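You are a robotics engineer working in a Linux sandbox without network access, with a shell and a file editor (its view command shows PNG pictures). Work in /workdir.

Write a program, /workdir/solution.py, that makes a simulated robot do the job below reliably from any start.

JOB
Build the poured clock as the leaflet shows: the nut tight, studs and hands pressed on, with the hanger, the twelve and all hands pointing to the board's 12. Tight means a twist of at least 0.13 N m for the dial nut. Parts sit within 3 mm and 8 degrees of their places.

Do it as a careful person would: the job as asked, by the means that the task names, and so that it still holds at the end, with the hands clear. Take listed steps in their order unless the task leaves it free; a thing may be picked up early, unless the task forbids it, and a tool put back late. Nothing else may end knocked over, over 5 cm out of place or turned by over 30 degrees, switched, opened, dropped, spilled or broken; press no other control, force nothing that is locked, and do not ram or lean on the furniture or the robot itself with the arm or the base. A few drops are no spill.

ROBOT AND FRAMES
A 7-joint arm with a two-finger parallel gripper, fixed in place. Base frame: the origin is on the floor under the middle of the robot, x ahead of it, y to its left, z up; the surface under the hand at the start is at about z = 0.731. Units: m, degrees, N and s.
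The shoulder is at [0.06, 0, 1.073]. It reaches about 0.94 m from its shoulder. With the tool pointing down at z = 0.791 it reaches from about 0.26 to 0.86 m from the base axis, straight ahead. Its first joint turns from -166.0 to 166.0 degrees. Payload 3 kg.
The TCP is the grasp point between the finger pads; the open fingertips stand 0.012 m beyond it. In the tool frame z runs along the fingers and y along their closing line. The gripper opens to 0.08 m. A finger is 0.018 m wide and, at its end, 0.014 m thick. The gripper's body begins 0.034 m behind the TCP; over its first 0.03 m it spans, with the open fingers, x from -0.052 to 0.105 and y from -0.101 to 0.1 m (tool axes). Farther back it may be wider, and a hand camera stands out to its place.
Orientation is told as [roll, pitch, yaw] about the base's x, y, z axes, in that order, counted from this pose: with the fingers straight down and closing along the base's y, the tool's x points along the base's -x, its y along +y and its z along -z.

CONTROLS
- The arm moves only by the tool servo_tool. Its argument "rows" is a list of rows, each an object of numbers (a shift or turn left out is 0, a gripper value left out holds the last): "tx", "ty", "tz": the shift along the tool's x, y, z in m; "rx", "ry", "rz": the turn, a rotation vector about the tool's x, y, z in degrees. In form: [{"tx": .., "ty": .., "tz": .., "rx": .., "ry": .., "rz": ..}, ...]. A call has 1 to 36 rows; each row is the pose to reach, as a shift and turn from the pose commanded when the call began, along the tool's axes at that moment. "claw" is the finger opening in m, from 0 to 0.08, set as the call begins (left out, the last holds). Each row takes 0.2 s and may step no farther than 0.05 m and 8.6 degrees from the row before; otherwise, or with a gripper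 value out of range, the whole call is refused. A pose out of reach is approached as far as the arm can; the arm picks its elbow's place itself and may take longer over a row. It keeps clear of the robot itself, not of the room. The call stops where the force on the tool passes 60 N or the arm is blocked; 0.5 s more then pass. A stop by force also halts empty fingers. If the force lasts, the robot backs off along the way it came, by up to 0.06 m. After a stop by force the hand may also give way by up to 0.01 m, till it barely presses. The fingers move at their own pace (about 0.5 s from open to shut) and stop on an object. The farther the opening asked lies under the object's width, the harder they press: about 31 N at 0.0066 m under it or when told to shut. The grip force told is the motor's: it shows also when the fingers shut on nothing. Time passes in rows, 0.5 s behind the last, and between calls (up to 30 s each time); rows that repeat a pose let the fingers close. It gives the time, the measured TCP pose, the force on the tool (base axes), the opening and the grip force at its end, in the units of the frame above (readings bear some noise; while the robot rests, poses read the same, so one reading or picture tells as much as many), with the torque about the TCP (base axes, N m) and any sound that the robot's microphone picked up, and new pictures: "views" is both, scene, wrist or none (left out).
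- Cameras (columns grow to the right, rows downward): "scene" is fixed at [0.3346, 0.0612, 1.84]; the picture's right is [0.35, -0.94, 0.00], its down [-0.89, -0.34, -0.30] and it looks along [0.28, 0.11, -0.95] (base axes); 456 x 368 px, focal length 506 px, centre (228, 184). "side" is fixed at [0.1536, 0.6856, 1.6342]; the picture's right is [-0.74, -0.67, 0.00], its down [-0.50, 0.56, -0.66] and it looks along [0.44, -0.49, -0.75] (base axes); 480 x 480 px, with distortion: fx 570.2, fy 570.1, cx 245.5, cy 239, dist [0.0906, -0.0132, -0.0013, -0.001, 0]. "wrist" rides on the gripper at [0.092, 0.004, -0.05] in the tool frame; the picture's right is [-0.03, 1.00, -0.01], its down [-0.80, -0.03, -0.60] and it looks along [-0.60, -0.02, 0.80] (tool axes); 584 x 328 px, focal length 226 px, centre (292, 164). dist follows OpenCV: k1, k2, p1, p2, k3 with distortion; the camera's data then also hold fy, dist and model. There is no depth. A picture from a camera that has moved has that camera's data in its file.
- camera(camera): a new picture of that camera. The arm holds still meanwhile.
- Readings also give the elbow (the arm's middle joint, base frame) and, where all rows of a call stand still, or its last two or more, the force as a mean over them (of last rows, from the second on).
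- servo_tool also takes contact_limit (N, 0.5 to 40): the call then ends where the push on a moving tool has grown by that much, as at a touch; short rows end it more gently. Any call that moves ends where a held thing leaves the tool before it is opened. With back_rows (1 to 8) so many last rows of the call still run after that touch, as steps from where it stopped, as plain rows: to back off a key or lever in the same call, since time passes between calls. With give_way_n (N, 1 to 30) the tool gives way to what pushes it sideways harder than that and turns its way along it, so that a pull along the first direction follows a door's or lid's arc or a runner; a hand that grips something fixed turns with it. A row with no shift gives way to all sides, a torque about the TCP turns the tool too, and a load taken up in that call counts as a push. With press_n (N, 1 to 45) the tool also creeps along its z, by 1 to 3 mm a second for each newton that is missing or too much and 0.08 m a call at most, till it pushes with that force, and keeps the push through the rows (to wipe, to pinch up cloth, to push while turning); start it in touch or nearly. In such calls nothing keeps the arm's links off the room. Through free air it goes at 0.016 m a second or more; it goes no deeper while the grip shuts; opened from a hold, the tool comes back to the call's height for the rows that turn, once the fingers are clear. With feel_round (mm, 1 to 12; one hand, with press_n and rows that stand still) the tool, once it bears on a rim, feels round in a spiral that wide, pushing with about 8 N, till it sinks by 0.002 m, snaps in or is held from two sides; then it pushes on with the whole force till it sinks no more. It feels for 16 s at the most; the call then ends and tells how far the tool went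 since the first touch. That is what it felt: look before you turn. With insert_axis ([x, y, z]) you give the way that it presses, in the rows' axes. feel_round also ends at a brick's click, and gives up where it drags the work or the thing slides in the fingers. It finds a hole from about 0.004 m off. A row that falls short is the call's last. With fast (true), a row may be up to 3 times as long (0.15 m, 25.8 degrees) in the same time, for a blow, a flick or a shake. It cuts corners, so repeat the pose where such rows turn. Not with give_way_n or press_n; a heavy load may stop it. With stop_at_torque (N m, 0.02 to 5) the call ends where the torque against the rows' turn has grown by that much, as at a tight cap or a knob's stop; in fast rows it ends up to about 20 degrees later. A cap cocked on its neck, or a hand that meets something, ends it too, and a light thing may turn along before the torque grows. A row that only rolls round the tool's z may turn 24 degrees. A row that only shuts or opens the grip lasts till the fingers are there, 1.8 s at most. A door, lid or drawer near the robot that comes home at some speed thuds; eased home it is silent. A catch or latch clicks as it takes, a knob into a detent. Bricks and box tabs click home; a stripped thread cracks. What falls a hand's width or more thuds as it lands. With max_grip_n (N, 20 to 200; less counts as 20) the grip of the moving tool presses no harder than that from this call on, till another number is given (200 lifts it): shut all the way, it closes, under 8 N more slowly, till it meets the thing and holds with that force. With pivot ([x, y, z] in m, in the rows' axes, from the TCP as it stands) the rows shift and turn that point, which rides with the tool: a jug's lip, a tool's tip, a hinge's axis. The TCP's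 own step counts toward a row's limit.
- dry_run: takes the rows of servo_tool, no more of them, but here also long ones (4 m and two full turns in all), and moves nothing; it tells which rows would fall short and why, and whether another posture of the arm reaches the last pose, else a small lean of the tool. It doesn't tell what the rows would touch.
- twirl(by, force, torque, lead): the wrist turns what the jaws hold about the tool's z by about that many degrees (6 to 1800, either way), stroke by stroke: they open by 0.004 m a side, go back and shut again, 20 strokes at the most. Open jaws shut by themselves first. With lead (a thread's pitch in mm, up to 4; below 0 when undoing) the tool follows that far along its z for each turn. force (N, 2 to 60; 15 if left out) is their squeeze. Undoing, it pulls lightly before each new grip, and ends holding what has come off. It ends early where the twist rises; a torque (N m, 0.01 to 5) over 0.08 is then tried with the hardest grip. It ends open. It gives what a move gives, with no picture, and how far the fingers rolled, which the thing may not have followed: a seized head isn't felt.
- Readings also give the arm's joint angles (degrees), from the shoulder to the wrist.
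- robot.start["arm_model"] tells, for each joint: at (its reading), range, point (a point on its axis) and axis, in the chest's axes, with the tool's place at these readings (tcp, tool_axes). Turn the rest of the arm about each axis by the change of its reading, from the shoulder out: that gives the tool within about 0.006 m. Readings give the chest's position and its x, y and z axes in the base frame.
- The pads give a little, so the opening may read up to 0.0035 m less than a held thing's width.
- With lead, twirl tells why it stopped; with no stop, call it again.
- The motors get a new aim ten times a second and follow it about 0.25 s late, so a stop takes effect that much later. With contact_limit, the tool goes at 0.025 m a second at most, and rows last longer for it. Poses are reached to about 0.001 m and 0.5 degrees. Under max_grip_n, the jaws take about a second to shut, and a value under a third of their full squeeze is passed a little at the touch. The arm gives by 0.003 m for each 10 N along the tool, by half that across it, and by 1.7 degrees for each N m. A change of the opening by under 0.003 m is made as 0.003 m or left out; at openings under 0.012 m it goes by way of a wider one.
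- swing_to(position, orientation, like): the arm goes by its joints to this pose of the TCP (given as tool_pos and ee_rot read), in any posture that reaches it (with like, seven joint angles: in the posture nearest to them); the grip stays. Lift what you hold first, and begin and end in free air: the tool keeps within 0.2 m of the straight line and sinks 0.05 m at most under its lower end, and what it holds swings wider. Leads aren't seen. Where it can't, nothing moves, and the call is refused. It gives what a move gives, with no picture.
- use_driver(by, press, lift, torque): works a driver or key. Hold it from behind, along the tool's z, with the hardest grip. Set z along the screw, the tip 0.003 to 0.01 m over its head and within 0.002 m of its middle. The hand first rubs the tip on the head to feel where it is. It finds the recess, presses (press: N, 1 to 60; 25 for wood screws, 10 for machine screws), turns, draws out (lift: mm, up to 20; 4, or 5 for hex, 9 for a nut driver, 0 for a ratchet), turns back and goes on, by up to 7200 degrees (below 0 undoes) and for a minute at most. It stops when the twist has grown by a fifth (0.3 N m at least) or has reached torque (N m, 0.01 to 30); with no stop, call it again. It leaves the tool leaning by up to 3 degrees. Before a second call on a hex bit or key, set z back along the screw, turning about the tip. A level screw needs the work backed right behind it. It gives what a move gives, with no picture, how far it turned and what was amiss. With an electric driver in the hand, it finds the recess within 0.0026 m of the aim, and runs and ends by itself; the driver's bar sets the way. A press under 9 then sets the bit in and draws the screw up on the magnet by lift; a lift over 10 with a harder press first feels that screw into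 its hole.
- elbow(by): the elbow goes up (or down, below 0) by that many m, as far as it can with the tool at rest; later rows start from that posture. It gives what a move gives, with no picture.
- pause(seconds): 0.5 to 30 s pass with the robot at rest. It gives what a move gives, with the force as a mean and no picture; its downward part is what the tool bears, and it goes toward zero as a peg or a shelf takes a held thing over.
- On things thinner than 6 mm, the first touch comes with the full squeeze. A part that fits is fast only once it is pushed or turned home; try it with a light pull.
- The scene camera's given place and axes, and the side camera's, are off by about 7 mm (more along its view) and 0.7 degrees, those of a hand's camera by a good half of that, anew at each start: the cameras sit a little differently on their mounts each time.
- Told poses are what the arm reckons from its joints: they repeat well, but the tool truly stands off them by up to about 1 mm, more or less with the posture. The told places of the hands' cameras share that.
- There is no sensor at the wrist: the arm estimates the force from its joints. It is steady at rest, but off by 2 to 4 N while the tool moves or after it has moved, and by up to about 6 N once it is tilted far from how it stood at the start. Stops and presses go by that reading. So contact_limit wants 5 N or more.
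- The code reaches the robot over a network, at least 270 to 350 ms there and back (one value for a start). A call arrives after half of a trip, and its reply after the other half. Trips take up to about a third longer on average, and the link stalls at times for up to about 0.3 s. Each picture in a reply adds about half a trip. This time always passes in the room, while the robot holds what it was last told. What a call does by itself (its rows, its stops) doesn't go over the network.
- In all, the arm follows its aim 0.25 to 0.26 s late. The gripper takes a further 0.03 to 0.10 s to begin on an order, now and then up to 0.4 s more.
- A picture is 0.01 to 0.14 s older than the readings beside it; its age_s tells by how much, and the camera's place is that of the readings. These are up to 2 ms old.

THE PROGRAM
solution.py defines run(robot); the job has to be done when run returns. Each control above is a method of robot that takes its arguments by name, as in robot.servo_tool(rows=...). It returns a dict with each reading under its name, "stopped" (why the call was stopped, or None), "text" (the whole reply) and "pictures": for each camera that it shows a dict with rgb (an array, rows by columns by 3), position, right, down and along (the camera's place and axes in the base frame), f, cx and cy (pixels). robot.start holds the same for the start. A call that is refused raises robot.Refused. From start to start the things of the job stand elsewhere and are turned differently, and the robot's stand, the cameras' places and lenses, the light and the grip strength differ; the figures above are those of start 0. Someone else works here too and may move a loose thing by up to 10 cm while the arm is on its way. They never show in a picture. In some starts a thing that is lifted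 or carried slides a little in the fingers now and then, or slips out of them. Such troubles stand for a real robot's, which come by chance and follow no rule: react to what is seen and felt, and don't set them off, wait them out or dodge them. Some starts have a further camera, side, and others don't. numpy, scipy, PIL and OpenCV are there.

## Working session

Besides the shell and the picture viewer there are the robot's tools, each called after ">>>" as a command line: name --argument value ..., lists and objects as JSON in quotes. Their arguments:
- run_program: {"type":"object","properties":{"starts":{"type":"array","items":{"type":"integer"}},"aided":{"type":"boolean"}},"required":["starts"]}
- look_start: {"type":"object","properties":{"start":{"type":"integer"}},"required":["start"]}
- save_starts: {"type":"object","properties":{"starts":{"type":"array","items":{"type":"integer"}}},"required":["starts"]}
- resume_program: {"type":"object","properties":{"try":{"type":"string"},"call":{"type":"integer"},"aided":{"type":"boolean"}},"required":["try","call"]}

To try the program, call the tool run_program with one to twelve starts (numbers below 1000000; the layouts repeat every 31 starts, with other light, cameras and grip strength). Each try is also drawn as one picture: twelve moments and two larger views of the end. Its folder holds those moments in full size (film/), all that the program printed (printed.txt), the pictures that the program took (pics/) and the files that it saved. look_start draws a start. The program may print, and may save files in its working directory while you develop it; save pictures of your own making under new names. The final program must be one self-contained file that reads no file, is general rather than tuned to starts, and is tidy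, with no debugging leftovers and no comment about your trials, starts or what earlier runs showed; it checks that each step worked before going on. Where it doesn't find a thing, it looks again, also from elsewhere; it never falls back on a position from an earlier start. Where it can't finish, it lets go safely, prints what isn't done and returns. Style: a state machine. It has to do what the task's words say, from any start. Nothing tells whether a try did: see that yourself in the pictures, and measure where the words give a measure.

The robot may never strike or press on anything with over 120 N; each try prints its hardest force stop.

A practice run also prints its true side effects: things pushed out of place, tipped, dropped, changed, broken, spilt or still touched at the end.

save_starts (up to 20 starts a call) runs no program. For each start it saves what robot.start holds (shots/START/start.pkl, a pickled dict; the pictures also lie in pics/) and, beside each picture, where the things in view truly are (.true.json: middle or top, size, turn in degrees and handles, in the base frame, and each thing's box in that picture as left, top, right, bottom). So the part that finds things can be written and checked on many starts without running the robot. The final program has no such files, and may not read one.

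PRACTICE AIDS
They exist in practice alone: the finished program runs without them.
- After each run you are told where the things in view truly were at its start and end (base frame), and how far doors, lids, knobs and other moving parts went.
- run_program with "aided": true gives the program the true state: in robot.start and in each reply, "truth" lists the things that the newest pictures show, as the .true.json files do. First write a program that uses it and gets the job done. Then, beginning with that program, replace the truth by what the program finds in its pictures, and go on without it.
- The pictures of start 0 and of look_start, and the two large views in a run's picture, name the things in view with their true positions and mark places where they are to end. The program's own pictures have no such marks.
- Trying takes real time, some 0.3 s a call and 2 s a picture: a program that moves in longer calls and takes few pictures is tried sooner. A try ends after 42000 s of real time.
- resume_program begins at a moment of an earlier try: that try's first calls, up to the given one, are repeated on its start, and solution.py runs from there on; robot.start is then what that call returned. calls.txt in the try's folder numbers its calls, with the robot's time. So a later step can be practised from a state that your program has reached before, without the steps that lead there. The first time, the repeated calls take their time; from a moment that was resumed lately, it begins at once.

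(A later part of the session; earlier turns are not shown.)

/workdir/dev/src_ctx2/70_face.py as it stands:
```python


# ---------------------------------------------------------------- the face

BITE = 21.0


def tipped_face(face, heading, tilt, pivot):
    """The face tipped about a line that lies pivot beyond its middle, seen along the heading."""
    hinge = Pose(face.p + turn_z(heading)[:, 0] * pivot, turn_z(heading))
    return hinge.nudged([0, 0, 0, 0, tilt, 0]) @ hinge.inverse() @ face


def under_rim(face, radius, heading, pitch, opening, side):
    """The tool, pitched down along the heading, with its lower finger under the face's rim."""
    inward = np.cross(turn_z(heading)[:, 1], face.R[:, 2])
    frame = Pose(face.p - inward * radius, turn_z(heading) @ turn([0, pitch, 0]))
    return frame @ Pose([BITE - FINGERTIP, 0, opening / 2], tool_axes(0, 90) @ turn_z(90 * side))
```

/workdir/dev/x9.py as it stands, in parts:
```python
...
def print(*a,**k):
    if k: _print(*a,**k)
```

```bash
cd /workdir; ls runs | tail -15; cat runs/084_start114/log.txt | tail -60; cat runs/084_start114/printed.txt | tail
```

```text
081_start90
082_start107
083_start107
084_start112
084_start113
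084_start114
084_start115
084_start116
084_start117
084_start118
084_start119
084_start120
084_start121
084_start122
084_start123
  #148 266s servo {'rows': 1, 'claw': 0.06} [-81.9 -86.4 118.9] [  0.    0.  -30.2] F [1.2, 0.2, 0.0] o 60.0 0.1  
  #149 267s servo {'rows': 1, 'claw': 0.06} [-81.9 -86.3 118.9] [  0.    0.  -30.2] F [1.2, 0.1, 0.0] o 60.0 0.0  
  #150 268s servo {'rows': 1, 'claw': 0.08} [-81.8 -86.3 118.9] [  0.    0.  -30.2] F [1.2, 0.2, 0.0] o 80.0 0.1  
  #151 270s servo {'rows': 4} [-82.  -85.8 155.3] [  0.   -0.1 -30.2] F [-0.3, -2.3, -1.7] o 80.0 0.1  
  #152 271s servo {'rows': 1} [-81.9 -86.2 186.5] [  0.   -0.1 -30.2] F [1.1, -0.1, -2.2] o 80.0 0.0  
  #153 camera {'camera': 'scene'} 
  #154 camera {'camera': 'side'} 
  board now 0.85 [0.5 0.  0. ] -0.02
== 154 face : find
  #155 274s servo {'rows': 2, 'claw': 0.06} [-81.6 -86.5 119.3] [  0.   -0.1 -30.2] F [2.3, 0.0, 1.0] o 60.0 0.1  
  #156 camera {'camera': 'wrist'} 
  examine 0.98 0.95 [  19.2 -143.2   -0.3] 5.78
== 156 face : turn face
  TROUBLE turn face there is no room to take it by its rim
== 156 face : recover
  #157 276s servo {'rows': 1, 'claw': 0.06} [-81.8 -86.2 119.3] [  0.    0.  -30.2] F [2.6, -0.2, 0.7] o 60.0 0.0  
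  #158 277s servo {'rows': 1, 'claw': 0.06} [-81.8 -86.2 119.3] [  0.    0.  -30.2] F [2.6, -0.1, 0.6] o 60.0 0.1  
  #159 278s servo {'rows': 1, 'claw': 0.08} [-81.8 -86.2 119.3] [  0.    0.  -30.2] F [2.6, -0.1, 0.6] o 80.0 0.0  
  #160 280s servo {'rows': 4} [-81.6 -85.6 155.1] [  0.   -0.1 -30.2] F [1.4, -1.4, -1.3] o 80.0 0.0  
  #161 281s servo {'rows': 1} [-81.9 -85.5 186.5] [  0.   -0.1 -30.2] F [1.7, 0.9, -0.7] o 80.0 0.0  
  #162 camera {'camera': 'scene'} 
  #163 camera {'camera': 'side'} 
  board now 0.84 [ 0.6 -0.   0. ] -0.02
== 163 face : find
  #164 284s servo {'rows': 2, 'claw': 0.06} [-81.2 -85.8 118.9] [  0.    0.  -30.2] F [0.6, -0.4, -0.8] o 60.0 0.1  
  #165 camera {'camera': 'wrist'} 
  examine 0.98 0.95 [  19.3 -143.2   -0.3] 5.73
== 165 face : turn face
  TROUBLE turn face there is no room to take it by its rim
== 165 face : recover
  #166 287s servo {'rows': 1, 'claw': 0.06} [-81.7 -86.  119.1] [  0.    0.  -30.2] F [1.2, -0.3, -0.9] o 60.0 0.1  
  #167 288s servo {'rows': 1, 'claw': 0.06} [-81.7 -86.  119.1] [  0.    0.  -30.2] F [1.2, -0.3, -0.8] o 60.0 0.1  
  #168 289s servo {'rows': 1, 'claw': 0.08} [-81.7 -86.  119.1] [  0.    0.  -30.2] F [1.2, -0.3, -0.8] o 80.0 0.1  
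  #169 291s servo {'rows': 4} [-81.9 -86.  154.6] [  0.   -0.1 -30.2] F [0.4, -0.7, -2.8] o 80.0 0.0  
  #170 292s servo {'rows': 1} [-81.7 -85.6 186.3] [  0.    0.  -30.2] F [2.1, 0.9, -2.4] o 80.0 0.0  
  #171 camera {'camera': 'scene'} 
  #172 camera {'camera': 'side'} 
  board now 0.85 [ 0.5 -0.   0. ] -0.02
== 172 face : find
  #173 295s servo {'rows': 2, 'claw': 0.06} [-81.6 -87.1 119.7] [  0.   -0.1 -30.2] F [0.6, 0.2, 1.7] o 60.0 0.1  
  #174 camera {'camera': 'wrist'} 
  examine 0.98 0.94 [  19.2 -143.4   -0.3] 5.79
== 174 face : turn face
  TROUBLE turn face there is no room to take it by its rim
== 174 face : recover
  #175 297s servo {'rows': 1, 'claw': 0.06} [-81.8 -86.6 119.5] [  0.    0.  -30.2] F [0.8, 0.0, 1.1] o 60.0 0.1  
  #176 298s servo {'rows': 1, 'claw': 0.06} [-81.8 -86.6 119.5] [  0.    0.  -30.2] F [0.8, -0.1, 1.1] o 60.0 0.1  
  #177 299s servo {'rows': 1, 'claw': 0.08} [-81.8 -86.6 119.5] [  0.    0.  -30.2] F [0.8, -0.1, 1.0] o 80.0 0.0  
  #178 301s servo {'rows': 4} [-82.1 -86.2 155. ] [  0.   -0.1 -30.2] F [1.5, -0.2, -2.0] o 80.0 0.1  
  #179 302s servo {'rows': 1} [-81.9 -86.  186.7] [  0.   -0.1 -30.2] F [1.0, -0.9, -1.8] o 80.0 0.0  
  #180 camera {'camera': 'scene'} 
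  #181 camera {'camera': 'side'} 
  board now 0.83 [ 0.5 -0.   0. ] -0.02
== 181 face : finish
  #182 305s servo {'rows': 1, 'claw': 0.08} [-81.8 -86.1 186.3] [  0.    0.  -30.2] F [0.6, -1.1, -1.6] o 80.0 0.0  
  #183 306s servo {'rows': 1, 'claw': 0.08} [-81.8 -86.1 186.3] [  0.    0.  -30.2] F [0.6, -1.2, -1.6] o 80.0 0.0  
  #184 307s servo {'rows': 1, 'claw': 0.08} [-81.8 -86.1 186.3] [  0.    0.  -30.2] F [0.6, -1.1, -1.7] o 80.0 0.1  
  #185 309s servo {'rows': 4} [-82.  -86.  221.7] [  0.    0.  -30.2] F [0.9, -1.1, -1.7] o 80.0 0.1  
  #186 310s servo {'rows': 1} [-82.  -86.3 222.2] [  0.    0.  -30.2] F [0.8, -0.9, -2.0] o 80.0 0.1  
  #187 311s servo {'rows': 3, 'claw': 0.06} [-81.9 -85.8 325.5] [ -0.1  -0.1 -30.2] F [1.8, 0.5, -0.4] o 60.0 0.1  
face, carry face: a move was stopped in row 7: the held thing left the tool; the commanded pose is now the measured one
face, turn face: there is no room to take it by its rim
face, turn face: there is no room to take it by its rim
face, turn face: there is no room to take it by its rim
face, turn face: there is no room to take it by its rim
face, turn face: there is no room to take it by its rim
face, turn face: there is no room to take it by its rim
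face, turn face: there is no room to take it by its rim
face, turn face: there is no room to take it by its rim
Not done: face, brass washer, dial nut, stud at 12, stud at 6, stud at 3, stud at 9, hour hand, minute hand, second hand
```

```bash
cd /workdir; cat src/70_face.py
```

```text
# ---------------------------------------------------------------- the face

BITE, SHUT_BITE, FACE_TILT = 21.0, 25.0, 18.0  # the face slides deeper in as the jaws shut
FACE_DRAG = 3.0  # the nut drags the face clockwise, so it is set this much ahead


def under_rim(face, radius, heading, pitch, opening, bite=BITE):
    """The tool, pitched down along the heading, with its lower finger under the face's rim."""
    inward = np.cross(turn_z(heading)[:, 1], face.R[:, 2])
    frame = Pose(face.p - inward * radius, turn_z(heading) @ turn([0, pitch, 0]))
    return frame @ Pose([bite - FINGERTIP, 0, opening / 2], tool_axes(0, 90) @ turn_z(-90))


def taking_poses(board, face, heading):
    """The open jaws' way onto the rim of the face as it lies on its stand."""
    at_rim = under_rim(face.raised(-1), FACE_RADIUS * board.size, heading, 26, 80)
    before = at_rim.shifted(-at_rim.R[:, 2] * 30)
    return [before.raised(15), before, at_rim]


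def laying_poses(board, heading):
    """The face leaning on the far posts, and the tool as it holds it, has let it down and has left it."""
    seat = board.place(0, 0, POST_TOP, FACE_DRAG)
    radius, along = FACE_RADIUS * board.size, turn_z(heading)[:, 0]
    far_posts = max(along @ (board.at(*post, POST_TOP) - seat.p) for post in POSTS) + 6 * board.size
    leaning = Pose(seat.p + UP * (1 + far_posts * np.tan(np.radians(FACE_TILT))),
                   turn(turn_z(heading)[:, 1] * FACE_TILT) @ seat.R)
    down = under_rim(seat.raised(-1), radius, heading, 27, 80)
    return leaning, [under_rim(leaning, radius, heading, FACE_TILT, FACE_THICKNESS * board.size, SHUT_BITE),
                     down, down.shifted(-along * 35)]


def face_headings(bench, step, face):
    """The pairs of headings for taking and for laying the face that leave the hand room, best first."""
    board = bench.board

    def free(poses):
        return all(bench.arm.overreach(pose) < -8 and bench.room(pose, 80, step) >= 0 for pose in poses)

    takes = [heading for heading in board.pose.yaw - 51 + np.array(sorted(range(-40, 111, 2), key=abs))
             if free(taking_poses(board, face, heading))]
    lays = [heading for heading in board.pose.yaw - 78 + np.array(sorted(range(-10, 19, 2), key=abs))
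            if free(laying_poses(board, heading)[1])]
    if not takes or not lays:
        raise Trouble("there is no room to take it by its rim")
    return [(take, lay) for take in takes[:5] if abs(take - takes[0]) < 10 for lay in lays[:5]]


def twisting_stroke(bench, face, angle):
    """Poses of the open fingertips on the face's top that turn it about its middle, by up to angle."""
    top, outward, best = face(UP * FACE_THICKNESS * bench.board.size), bearing(face.p - bench.arm.shoulder), []
    for offset, lean in ((0, 0), (0, 12), (0, -20), (0, -30), (0, -40), (7, -40), (14, -40), (22, -40)):

        def tool(heading):
            axes = tool_axes(outward + heading, lean)
            return Pose(top + turn_z(outward + heading)[:, 0] * offset
                        - axes @ [8.5 * np.sign(lean), 0, FINGERTIP], axes)

        spans = [[]]
        for heading in range(-110, 205, 5):
            if bench.allows(tool(heading).raised(2), 80):
                spans[-1].append(heading)
            else:
                spans.append([])
        span = max(spans, key=len)
        if len(span) > 1:
            sweep = min(abs(angle), span[-1] - span[0], 100)
            middle = np.clip(20, span[0] + sweep / 2, span[-1] - sweep / 2)
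            stroke = [tool(middle + np.sign(angle) * sweep * t) for t in np.linspace(-0.5, 0.5, int(sweep / 8) + 2)]
            best = max(best, stroke, key=len)
            if sweep >= min(abs(angle), 45 if lean < -35 else 55):
                break
    if not best:
        raise Trouble("there is no room to turn it")
    return best


def twist_face(bench, face, angle, depth, shift=(0, 0, 0)):
    """Turns the face under the open fingertips, pressed on it to the depth, and draws it along by the shift."""
    arm, stroke = bench.arm, twisting_stroke(bench, face, angle)
    shares = np.linspace(0, min(1, 3 * (len(stroke) - 1) / max(length(shift), 1)), len(stroke))
    bench.travel(stroke[0].raised(35), claw=0.08)
    arm.go(stroke[0].raised(8))
    arm.move(stroke[0].raised(-4), pace=3, contact_limit=9)
    arm.follow([pose.shifted(np.multiply(shift, share)).raised(-depth) for pose, share in zip(stroke, shares)],
               contact_limit=35)
    arm.go(arm.aim.raised(35 + depth))
```

```bash
cd /workdir; ls runs/084_start114 runs/084_start114/film; grep -n -B32 -A25 "TROUBLE carry face" runs/084_start114/log.txt | cut -c1-220
```

```text
runs/084_start114:
calls.txt
film
film.png
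log.pkl
log.txt
pics
printed.txt
solution.py

runs/084_start114/film:
00_0s.png
01_22s.png
02_49s.png
03_82s.png
04_98s.png
05_125s.png
06_148s.png
07_186s.png
08_212s.png
09_239s.png
10_282s.png
11_311s.png
172-  check 0.71 0.93 [-0.1  0.6 -0.4] 0.0
173-== 80 rubber washer : next step
174-== 80 face : find
175-  #81 162s servo {'rows': 21, 'claw': 0.06} [ -68.4 -212.5  174.6] [  0.    0.8 -29.6] F [0.0, -1.5, 0.3] o 59.9 0.0  
176-  #82 163s servo {'rows': 1, 'claw': 0.06} [ -68.3 -212.4  174.7] [  0.    0.7 -29.5] F [0.0, -1.5, 0.4] o 59.9 0.1  
177-  #83 camera {'camera': 'wrist'} 
178-  examine 1.03 0.95 [  34.6 -275.2   55.7] 5.62
179-== 83 face : turn face
180-  #84 167s servo {'rows': 7, 'claw': 0.08} [  38.3 -276.4  109.5] [  0.2 -11.6 -26. ] F [3.8, 0.4, 0.0] o 79.9 0.0  
181-  #85 169s servo {'rows': 1} [  38.5 -276.6   82.2] [  0.2 -11.6 -26. ] F [3.0, -1.4, -2.7] o 79.9 0.1  
182-  #86 171s servo {'rows': 5, 'contact_limit': 9} [  38.4 -276.    75.9] [  0.  -11.8 -26. ] F [3.7, -0.8, -0.3] o 79.9 0.0 stopped in row 5: the force on the tool changed by as much as was asked; the commanded pose n
183-  #87 173s servo {'rows': 5, 'contact_limit': 35} [  34.  -268.9   75.7] [  0.  -12.3  -2.3] F [6.3, -3.4, 11.0] o 79.8 0.0  
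184-      T poured clock face [  28.2 -269.7   58.4] yaw 29 tilt 0 z [55.3 60.5]
185-  #88 174s servo {'rows': 1} [  31.7 -267.4  109.5] [  0.3 -11.7  -2.3] F [0.6, -0.8, -1.5] o 79.9 0.0  
186-      T poured clock face [  27.4 -268.5   58.4] yaw 29 tilt 0 z [55.3 61.5]
187-== 88 face : find
188-  #89 177s servo {'rows': 9, 'claw': 0.06} [ -66.1 -219.5  175.1] [  0.    0.5 -30.1] F [2.6, 0.0, -0.4] o 59.9 0.1  
189-  #90 camera {'camera': 'wrist'} 
190-  examine 1.05 0.98 [  29.6 -269.2   55.5] 29.19
191-== 90 face : turn face
192-== 90 face : grip face
193-  #91 183s servo {'rows': 19, 'claw': 0.08} [ -31.1 -198.5  116.5] [-63.7   0.1  38.9] F [3.6, 0.1, 1.5] o 79.9 0.0  
194-  #92 186s servo {'rows': 11, 'contact_limit': 10} [ -13.1 -219.8   87.3] [-63.6   0.1  38.9] F [3.0, -0.9, 2.7] o 79.9 0.1  
195-  #93 187s servo {'rows': 1, 'claw': 0.0} [ -12.  -220.9   93.3] [-65.5  -0.2  38.7] F [5.7, -3.7, 10.5] o 6.8 54.9  
196-      T poured clock face [  35.7 -279.5   66.6] yaw 29 tilt 19 z [ 29.6 103.7]
197-== 93 face : carry face
198-  #94 189s servo {'rows': 5} [ -13.1 -219.3  108. ] [-63.9   0.   38.9] F [4.7, -1.6, 1.6] o 5.8 54.9  
199-      T poured clock face [  33.5 -274.9   72.8] yaw 28 tilt 26 z [ 24.5 120.1]
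200-  #95 191s servo {'rows': 5} [ -12.6 -219.9  179.5] [-63.4   0.1  38.9] F [4.1, 0.0, -0.2] o 5.8 54.5  
201-      T poured clock face [  33.5 -274.9  142.8] yaw 28 tilt 27 z [ 94.4 192.1]
202-  #96 193s servo {'rows': 18} [-15.5 -92.2 185.9] [-65.3   0.9  27. ] F [4.1, -2.3, 1.0] o 0.0 40.8 stopped in row 7: the held thing left the tool; the commanded pose is now the measured one 
203-      T poured clock face [  32.3 -149.    30.6] yaw 16 tilt 18 z [-9.5 70.8]
204:  TROUBLE carry face a move was stopped in row 7: the held thing left the tool; the commanded pose is now the measured one
205-== 96 face : recover
206-  #97 195s servo {'rows': 1, 'claw': 0.03} [-15.6 -92.5 185.7] [-65.3   0.9  26.9] F [4.1, -2.3, 1.1] o 30.0 0.0  
207-      T poured clock face [  15.7 -142.7    2.9] yaw 6 tilt 0 z [-0.2  6. ]
208-  #98 196s servo {'rows': 1, 'claw': 0.055} [-15.6 -92.5 185.7] [-65.3   0.9  26.9] F [4.0, -2.3, 1.0] o 55.0 0.1  
209-  #99 197s servo {'rows': 1, 'claw': 0.08} [-15.6 -92.5 185.7] [-65.3   0.9  26.9] F [4.0, -2.3, 0.9] o 80.0 0.0  
210-  #100 199s servo {'rows': 4} [-30.5 -63.1 200.6] [-65.3   0.9  27. ] F [3.7, -1.7, 0.8] o 80.0 0.1  
211-  #101 200s servo {'rows': 1} [-30.4 -63.1 200.4] [-65.3   0.9  26.9] F [3.8, -1.7, 0.8] o 80.0 0.1  
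212-  #102 camera {'camera': 'scene'} 
213-  #103 camera {'camera': 'side'} 
214-  board now 0.62 [ 0.6 -0.   0. ] -0.03
215-== 103 face : find
216-  #104 206s servo {'rows': 17, 'claw': 0.06} [ -71.4 -211.7  174.4] [ -0.2  -0.1 -30. ] F [1.8, 0.7, -0.4] o 60.0 0.1  
217-  #105 camera {'camera': 'wrist'} 
218-  examine 0.06 0.36 [  39.  -206.4   55.5] 41.77
219-  #106 212s servo {'rows': 21, 'claw': 0.06} [  -2.6 -141.8  104. ] [-0.1  0.  90.2] F [0.6, -0.6, -0.6] o 60.0 0.1  
220-  #107 214s servo {'rows': 2, 'claw': 0.06} [  -2.9 -141.9   62.7] [-0.1  0.  90.1] F [0.9, 0.3, -0.2] o 60.0 0.0  
221-  #108 camera {'camera': 'wrist'} 
222-  likely [ -0. -70.   0.] 0.93@18,-142 0.56@18,-133 0.55@23,-153 0.47@30,-168 0.45@27,-142
223-  #109 220s servo {'rows': 21, 'claw': 0.06} [-82.1 -85.  144.9] [  0.   -0.3 -30. ] F [2.5, 0.0, -0.3] o 60.0 0.1  
224-  #110 221s servo {'rows': 2, 'claw': 0.06} [-82.6 -85.5 119.3] [  0.   -0.2 -29.8] F [1.1, -0.9, -0.2] o 60.0 0.0  
225-  #111 camera {'camera': 'wrist'} 
226-  examine 0.97 0.94 [  19.1 -143.2   -0.1] 5.81
227-== 111 face : turn face
228-  TROUBLE turn face there is no room to take it by its rim
229-== 111 face : recover
```

```bash
cd /workdir; cat src/85_states.py
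```

```text
# ---------------------------------------------------------------- states: finding and fetching

def survey(job):
    """Finds the board. Each further attempt moves the arm elsewhere and asks every camera."""
    arm, pictures = job.arm, job.robot.start["pictures"]
    attempt = job.visits["survey"] - 1
    if attempt:
        aside = (55, -55, 0)[attempt % 3]
        arm.go(Pose(arm.shoulder + turn_z(aside) @ [400, 0, 40], tool_axes(aside)))
        pictures = {name: job.robot.camera(camera=name)["pictures"][name] for name in pictures}
    score, board = best_match(spot_board(View(pictures[name]), arm.shoulder[2] - SHOULDER_OVER_TABLE)
                              for name in (pictures if attempt else ["scene"]))
    trace("board", score)
    if score < 0.35:
        raise Trouble("the work board is not in sight")
    job.bench = Bench(arm, calibrate_on_board(arm, board))
    job.cameras = fixed_cameras(pictures, job.board)
    trace(job)
    return "find"


def find(job):
    """Looks where the part was last seen, on the rests for it and everywhere else; the rests last if it fell."""
    bench, step, kind = job.bench, job.step, job.step.kind

    def last_seen():
        was = job.part
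        if was is not None and kind is STUD and was.tilt < 25:
            sighting = bench.examine(kind, was)
            yield sighting if sighting and length(sighting[0].p - was.p) < 2 else None
        if was is not None:
            yield bench.examine_stray(step, was)

    on_rests = (bench.examine(kind, job.board.place(*rest, kind.rest_z)) for rest in step.rests)
    elsewhere = (bench.examine_stray(step, spot) for spot in bench.likely_spots(step, job.mishap))
    searches = (last_seen(), elsewhere, on_rests) if job.mishap is not None else (last_seen(), on_rests, elsewhere)
    for job.part, job.view in (sighting for sightings in searches for sighting in sightings if sighting):
        bench.note_found(step, job.part, job.to_do[1:])
        if length(job.part.p - job.seat().p) < 3:
            return "check"
        return "turn face" if kind is FACE else "grip"
    raise Trouble("it is nowhere to be seen")


def grip(job):
    """Takes a second look from just above the part, then closes the jaws on it."""
    if job.step.kind is STUD and job.part.tilt > 25:
        job.take_last_stud()
    arm, bench, step, kind = job.arm, job.bench, job.step, job.step.kind
    poses = bench.grasp(step, job.part, job.seat())
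    if poses is None:
        return "lay out"
    take, job.put = poses
    bench.travel(bench.above(take))
    shift = job.second_look()
    job.take, job.part = take.shifted(shift), job.part.shifted(shift)
    arm.jaws(kind.width + 12)
    arm.settle(job.take.raised(kind.height + 3))
    lies_flat = kind.thin and bench.room(take.raised(-1), kind.width, step) < 0
    if arm.sink(job.take.p[2] - 4 * lies_flat, touch=6):
        arm.trim(job.take.p[2])
    elif arm.pose.p[2] > job.take.p[2] + 2:
        raise Trouble("the fingers met something on their way down")
    job.close_on_part(lies_flat)
    if not job.gripping():
        raise Trouble("the jaws did not close on it")
    if not kind.pointed and job.part.tilt < 25:
        job.part = Pose(job.part.p, turn_z(take.yaw))
    job.hold = arm.pose.inverse() @ job.part
    trace("hold", job.hold.p, arm.opening - kind.width * job.board.size, arm.reply["grip_force"])
    job.hold.p[1] = 0
    return "straighten" if length(job.part.p - job.seat().p) < 3 else "carry"


def lay_out(job):
    """Brings a part that cannot be gripped for fitting, as it lies, to where it can."""
    arm, bench, kind = job.arm, job.bench, job.step.kind
    poses = bench.clearing_move(job.step, job.part, job.seat())
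    if poses is None:
        return "drag out"
    take, put = poses
    before = take.shifted(-20 * take.R[:, 2])
    arm.jaws(kind.width + 18)
    bench.travel(before.raised(3), pace=25)
    arm.move(take.raised(-3 * kind.thin), pace=3, contact_limit=6)
    job.close_on_part(True)
    arm.go(take.raised(3), before.raised(3), pace=5)
    if arm.opening < 3:
        raise Trouble("the jaws did not close on it")
    bench.travel(put.raised(20), pace=30)
    arm.sink(put.p[2], touch=6)
    job.part, job.mishap = put @ take.inverse() @ job.part, put.p
    arm.jaws(kind.width + 18)
    arm.go(put.shifted(-45 * put.R[:, 2]), pace=10)
    return "find"


def drag_out(job):
    """Drags a part that lies where the jaws have no room into the open, under the shut fingertips."""
    arm = job.arm
    on_top, shift = job.bench.dragging_move(job.step, job.part)
    arm.jaws(0)
    job.bench.travel(on_top.raised(5), pace=25)
    arm.sink(on_top.p[2] - 4, touch=6)
    arm.move(arm.aim.raised(-1.2), arm.aim.raised(-1.2).shifted(shift), pace=4, contact_limit=20)
    arm.go(arm.aim.raised(5), arm.aim.raised(5).shifted(-45 * on_top.R[:, 2]), pace=15)
    job.part = job.part.shifted(shift)
    job.mishap = job.part.p
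    return "find"


def carry(job):
    """Brings the part over its seat, and makes sure that it is still in the jaws as it was."""
    arm, kind, seat = job.arm, job.step.kind, job.seat()
    above = 12 if kind is STUD else job.board.at(0, 0, SHAFT_TIP + 6)[2] - seat.p[2]

    def onto_seat():
        axes = seat.R @ job.hold.R.T if kind.pointed else job.put.R
        return Pose(seat.p - axes @ job.hold.p, axes)

    arm.go(arm.aim.raised(25), pace=10)
    job.bench.travel(onto_seat().raised(above + 10))
    if not job.gripping():
        raise Trouble("it has slipped out of the jaws")
    if kind is not RUBBER:
        job.see_in_hand()
    job.put = onto_seat()
    arm.settle(job.put.raised(above))
    arm.sounds = ""
    return "lower"


# ---------------------------------------------------------------- states: fitting

def lower(job):
    """Lowers the part over the shaft or into its hole, and feels round where it catches on an edge."""
    arm, step = job.arm, job.step
    home = job.put.p[2] + (THREAD_TOP - step.seat_z) * job.board.size * (step.kind is NUT)
    if step.fixing == "let go":
        home += job.seat().p[2] + 0.7 - job.put(finger_points(arm.opening))[:, 2].min()
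    play = 1.5 if step.kind in (HOUR, MINUTE) else 3
    for attempt in range(5):
        arm.sink(home - 0.5 * (step.fixing != "let go"), touch=6)
        trace("lowered", arm.pose.p - job.put.p, arm.pose.p[2] - home, arm.force, arm.sounds)
        if arm.pose.p[2] < home + (3.5 if attempt else 2.5) or "snap" in arm.sounds:
            return step.fixing
        if step.kind.point and not attempt:
            continue  # feeling round may roll a hand's hub in the jaws, and a second try often gets it on
        if step.kind is STUD:  # feeling round would tip the face, so it is set down anew a little aside
            arm.go(arm.aim.raised(STUD_PIN), pace=10)
            arm.settle(job.put.shifted(turn_z(90 * attempt) @ [1.3, 0, 2 * STUD_PIN]))
        else:
            arm.follow([arm.aim] * 2, press_n=7, feel_round=play, insert_axis=list(map(float, -UP @ arm.aim.R)))
            trace("felt", arm.pose.p - job.put.p, arm.stopped)
    raise Trouble("it does not go down on its seat")


def run_nut_down(job):
    """Spins the nut down the thread until it is just short of the washer."""
    height = job.board.local(job.part.p)[2] if job.hold is None else THREAD_TOP
    job.hold, lead = None, THREAD_PITCH / job.board.size / 360
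    while height > NUT_SHORT + 0.05:
        angle = min(STROKE, (height - NUT_SHORT) / lead)
        if not turn_nut(job.bench, angle, height):
            raise Trouble(f"a stroke was {job.arm.stopped}")
        height -= angle * lead
    job.release(45)
    return "aim face"


def aim_face(job):
    """Sets the face, while it is still loose, as far ahead of the 12 as tightening drags it back.
    The hanger under it turns along in part, so a long turn is cut somewhat short."""
    for _ in range(3):
        job.sight_clock()
        if not job.visits["slacken"]:
            job.lead = np.clip(5.5 + job.askew(job.face) / 2, -0.5, job.lead)
        miss = job.lead - job.askew(job.face)
        if abs(miss) < 1.5:
            break
        twist_face(job.bench, job.face, miss, 3.5)
    return "tighten"


def tighten(job):
    """Turns the nut until the twist has stopped three strokes in a row, and gives it a last nip."""
    stops = 0
    for stroke in range(12):
        stops = 0 if turn_nut(job.bench, STROKE, stop_at_torque=TIGHT if stroke < 7 else 0.8 * TIGHT) else stops + 1
        trace("stroke", stops, round(bearing(job.board.pose.p - job.arm.shoulder) + 185 - job.arm.posture(job.arm.pose)[1]))
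        if stops == 3:
            turn_nut(job.bench, NIP)
            job.fast = True
            return "let go"
    raise Trouble("it does not come tight")


def slacken(job):
    """Frees the face again when tightening has left it askew."""
    job.fast, job.lead = False, np.clip(job.lead - job.askew(job.face) / 2, 0, 7)
    for _ in range(2):
        turn_nut(job.bench, -200)
    job.release(45)
    return "aim face"


def press_stud(job):
    """The studs stand outside the posts, so one finger presses while the other keeps the face from tipping."""
    arm, head = job.arm, job.seat()(UP * (STUD.height + 1) * job.board.size)
    if job.hold is not None:
        job.release(20)
    arm.jaws(80)
    tool = job.bench.straddle(job.step, head)
    job.bench.travel(tool.raised(12))
    arm.settle(tool.raised(2))
    job.fast = arm.push_home(52, 2.5, head + (tool.p - head) * 0.25 / job.visits["press stud"])
    arm.go(tool.raised(45))
    return "check"


def press_hand(job):
    """A hand that has snapped on cannot be turned any more, so it is seen and aimed again before the push."""
    for _ in range(0 if "snap" in job.arm.sounds else 3):
        askew, clearly = job.askew_in_hand()
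        if abs(askew) < ASKEW:
            break
        if not clearly:
            return "let go"
        job.turn_on_shaft(-askew)
    job.fast = job.arm.push_home(48, 1.5)
    return "let go"


def press_down(job):
    """Pushes a part that has stayed high on the shaft down, with a fingertip on either side of the shaft."""
    arm, board, top = job.arm, job.board, job.step.seat_z + job.step.kind.height
    width = max([2 * radius for radius, _, high in SHAFT_SECTIONS if high > top], default=0)
    over = board.tool(0, 0, SHAFT_TIP + 24)
    job.bench.travel(over.raised(10))
    arm.jaws(width + 2.5)
    arm.settle(over)
    arm.sink(board.at(0, 0, top)[2] + FINGERTIP + 1, touch=6)
    if job.step.fixing == "press hand":
        job.fast = arm.push_home(53, 2)
    arm.go(over.raised(10), pace=15)
    return "check"


def straighten(job):
    """Turns a part that sits loose and askew on the shaft towards the 12."""
    job.hold = None
    job.turn_on_shaft(job.step.lead - job.askew(job.part))
    return "let go"


def let_go(job):
    job.release(45)
    return "check"


def check(job):
    """Sees whether the part sits on its seat as it should, and if not, chooses the remedy."""
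    step, kind = job.step, job.step.kind
    if not job.see_on_seat():
        hanging = kind in (HANGER, RUBBER, BRASS) and job.visits["press down"] < job.visits["lower"]
        return "press down" if hanging else "find"
    if kind is NUT:
        if job.part.p[2] > job.seat().p[2] + 1.5:
            return "run nut down"
        if not job.fast:
            return "aim face"
        allowed = min(ASKEW + 1.5 + job.visits["slacken"] / 2, TOLERANCE - 1.5)
        return "slacken" if abs(job.askew(job.face)) > allowed else "next step"
    askew = abs(job.askew(job.part) - step.lead) if kind.pointed and kind is not FACE else 0
    if askew > ASKEW and not job.fast and job.visits["straighten"] < 3:
        return "grip"
    if step.fixing != "let go" and not job.fast:
        remedy = "press stud" if kind is STUD else "press down"
        if job.visits[remedy] < 5:
            return remedy
        job.flaws.append(f"{step.name} (not heard to snap home)")
    if askew > TOLERANCE:
        job.flaws.append(f"{step.name} ({askew:.0f} degrees off the 12)")
    return "next step"


def next_step(job):
    job.bench.note(job.step, job.seat())
    print(f"{job.to_do.pop(0).name}: fitted")
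    job.begin_step()
    return "find" if job.to_do else "finish"


# ---------------------------------------------------------------- states: the face

def turn_face(job):
    """Turns the face, keeping it in the middle of its stand, until it can be taken and laid with the twelve ahead."""
    pairs = face_headings(job.bench, job.step, job.part)
    turns = [wrap(take - lay + FACE_DRAG - job.askew(job.part)) for take, lay in pairs]
    for (take, _), angle in zip(pairs, turns):
        if abs(angle) <= 1:
            job.heading = take
            return "grip face"
    to_middle = (job.board.at(*STAND, 0) - job.part.p) * [1, 1, 0]
    twist_face(job.bench, job.part, turns[0], 9, 1.5 * to_middle)
    return "find"


def grip_face(job):
    arm = job.arm
    over, before, job.take = taking_poses(job.board, job.part, job.heading)
    arm.go(arm.within_reach(arm.aim.raised(40)), over.raised(75), over, pace=30, claw=0.08)
    arm.go(before, job.take, pace=5, contact_limit=10)
    arm.jaws(0)
    if not 0.4 < arm.opening / FACE_THICKNESS < 2.5:
        raise Trouble("the jaws did not close on its rim")
    job.heading += FACE_DRAG - job.askew(job.part)
    leaning, (holding, _, _) = laying_poses(job.board, job.heading)
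    job.hold = holding.inverse() @ leaning
    return "carry face"


def carry_face(job):
    """Brings the face over the shaft and sees how it sits in the jaws, swinging it into sight if need be."""
    arm, shaft = job.arm, Pose(job.board.pose.p)
    leaning, (holding, _, _) = laying_poses(job.board, job.heading)
    arm.go(job.take.raised(20), pace=5)
    arm.go(job.take.raised(90), pace=15)
    arm.go(holding.raised(70), holding.raised(28), pace=20)
    for swing in (35, 70):
        if not job.gripping() or job.see_face_in_hand():
            break
        shown = shaft @ Pose(UP * 70, turn_z(swing)) @ shaft.inverse() @ holding
        arm.go(arm.aim.raised(shown.p[2] - arm.aim.p[2]), shown, pace=20)
    else:
        job.see_face_in_hand()
    if not job.gripping():
        raise Trouble("it has slipped out of the jaws")
    better = job.heading + leaning.yaw - (holding @ job.hold).yaw
    if all(job.bench.room(pose, 80, job.step) >= 0 for pose in laying_poses(job.board, better)[1]):
        job.heading = better
    return "lay face"


def lay_face(job):
    """Threads the face over the shaft, leans it on the far posts and lets its near side down."""
    arm = job.arm
    leaning, (holding, down, away) = laying_poses(job.board, job.heading)
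    holding = holding.shifted(leaning.p - holding(job.hold.p))
    arm.go(holding.raised(arm.aim.p[2] - holding.p[2]), holding.raised(28), pace=20)
    arm.settle(holding.raised(19))
    arm.sink(holding.p[2])
    trace("face down", arm.pose.p - holding.p, arm.force)
    if arm.pose.p[2] > holding.p[2] + 9:
        raise Trouble("its hole does not go over the shaft")
    job.face, job.hold = job.seat(), None
    arm.open_wide()
    arm.go(down, pace=3)
    arm.go(away, pace=8)
    arm.go(away.raised(80))
    return "check"


# ---------------------------------------------------------------- states: setbacks and the end

def recover(job):
    """Frees the hand and takes the step up again from wherever its part turns out to be."""
    if job.bench is None:
        return "survey"
    holding = job.hold is not None or "left the tool" in job.arm.stopped
    if holding:
        job.mishap = job.arm.pose.p
    job.empty_hand()
    job.sight_board()
    over_seat = holding and length((job.mishap - job.seat().p)[:2]) < 25
    return "check" if over_seat or job.visits["lower"] or job.visits["lay face"] else "find"


def finish(job):
    """Lets go, lifts the hand clear and tells what is left to do."""
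    arm = job.arm
    with suppress(Trouble, job.robot.Refused):
        if job.to_do and job.bench is not None:
            job.empty_hand()
    with suppress(job.robot.Refused):
        arm.move(arm.within_reach(arm.aim.raised(100)), claw=0.06)
    undone = job.flaws + [step.name for step in job.to_do]
    print("Not done: " + ", ".join(undone) if undone else "The clock is built.")
    return None


STATES = {state.__name__.replace("_", " "): state for state in (
    survey, find, grip, lay_out, drag_out, carry, lower, let_go, check, next_step,
    turn_face, grip_face, carry_face, lay_face,
    run_nut_down, aim_face, tighten, slacken,
    press_stud, press_hand, press_down, straighten, recover, finish)}
PATIENCE = 10  # how often a state may run for one step


def run(robot):
    job, state = Job(robot), "survey"
    job, state = trace.resume(job, state)
    while state:
        job.visits[state] += 1
        if job.visits[state] > PATIENCE:
            state = "finish"
        trace(job, state)
        try:
            state = STATES[state](job)
        except (Trouble, robot.Refused) as trouble:
            print(f"{job.step.name}, {state}: {trouble}")
            trace("TROUBLE", state, trouble)
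            state = "recover"
```

View /workdir/runs/084_start114/film.png

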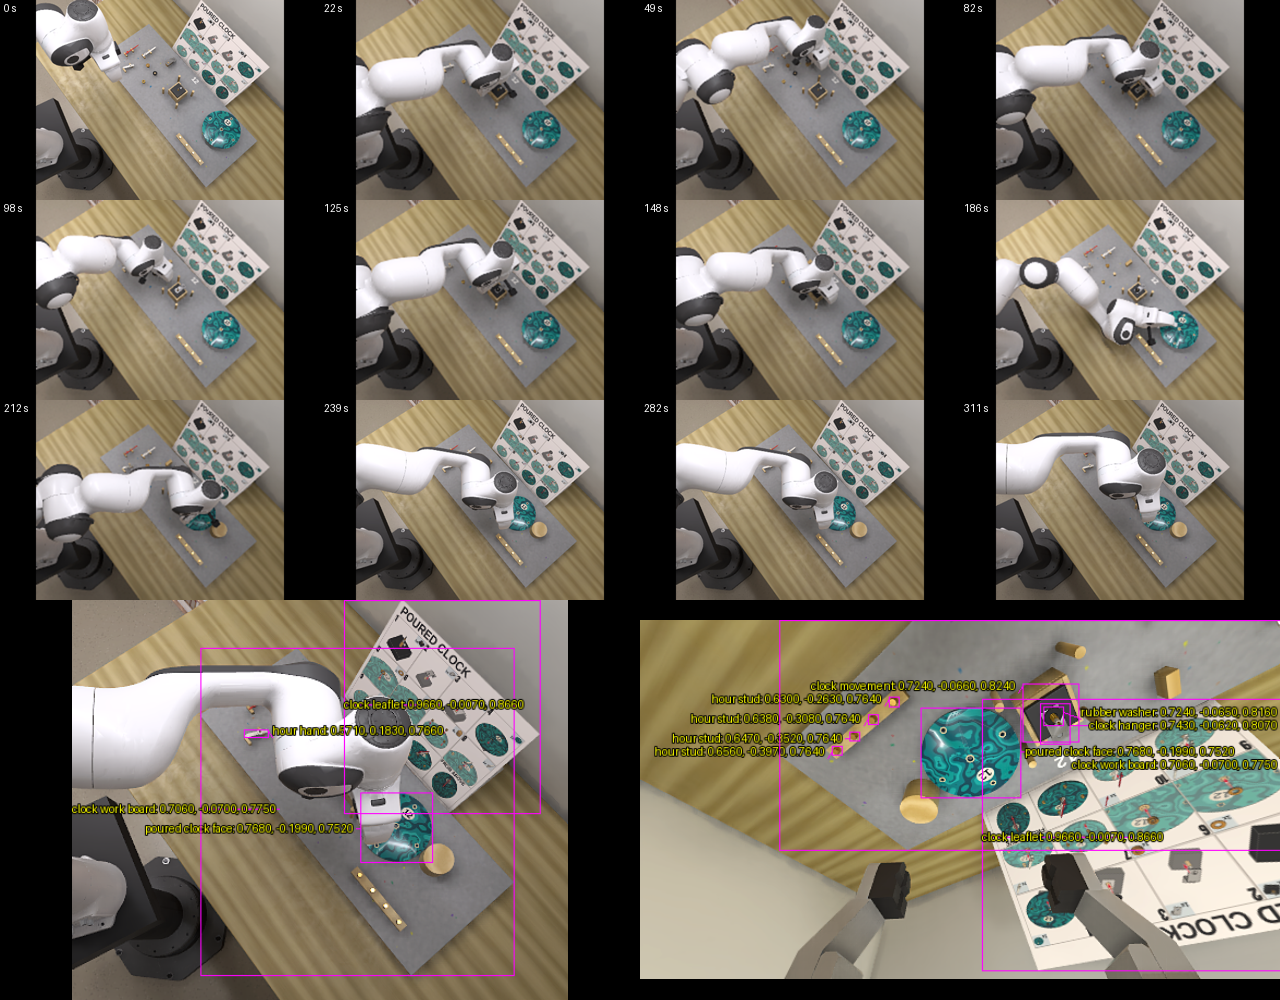

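```bash
cd /workdir; grep -l "face, carry face" runs/*/printed.txt; echo; grep -h "left the tool\|slipped out" runs/*/printed.txt | cut -d: -f1 | sort | uniq -c; grep -l "face: fitted" runs/*/printed.txt | wc -l
```

```text
runs/084_start114/printed.txt

      1 brass washer, carry
      1 face, carry face
      4 hour hand, carry
      3 hour hand, straighten
      1 minute hand, carry
      1 minute hand, lay out
      2 rubber washer, grip
      3 second hand, carry
      3 stud at 12, carry
      1 stud at 3, carry
      3 stud at 6, carry
      1 stud at 6, recover
      2 stud at 9, carry
      1 stud at 9, grip
36
```

```bash
cd /workdir/dev; python3 final.py; cp /workdir/solution.py final_v2.py; rm -rf src_v2; cp -r ../src src_v2; wc -l /workdir/solution.py; grep -n "trace\|truth\|open(" /workdir/solution.py | head; python3 -c "import sys; sys.path.insert(0,'/workdir'); import solution; print('ok')"
```

```text
unused in board_shape {'eye'}
unused in search {'score'}
never used {'run'}
1841 lines
1841 /workdir/solution.py
947:    def in_the_open(self, tool):
962:        start, end = self.in_the_open(arm.aim), self.in_the_open(goal)
ok
```

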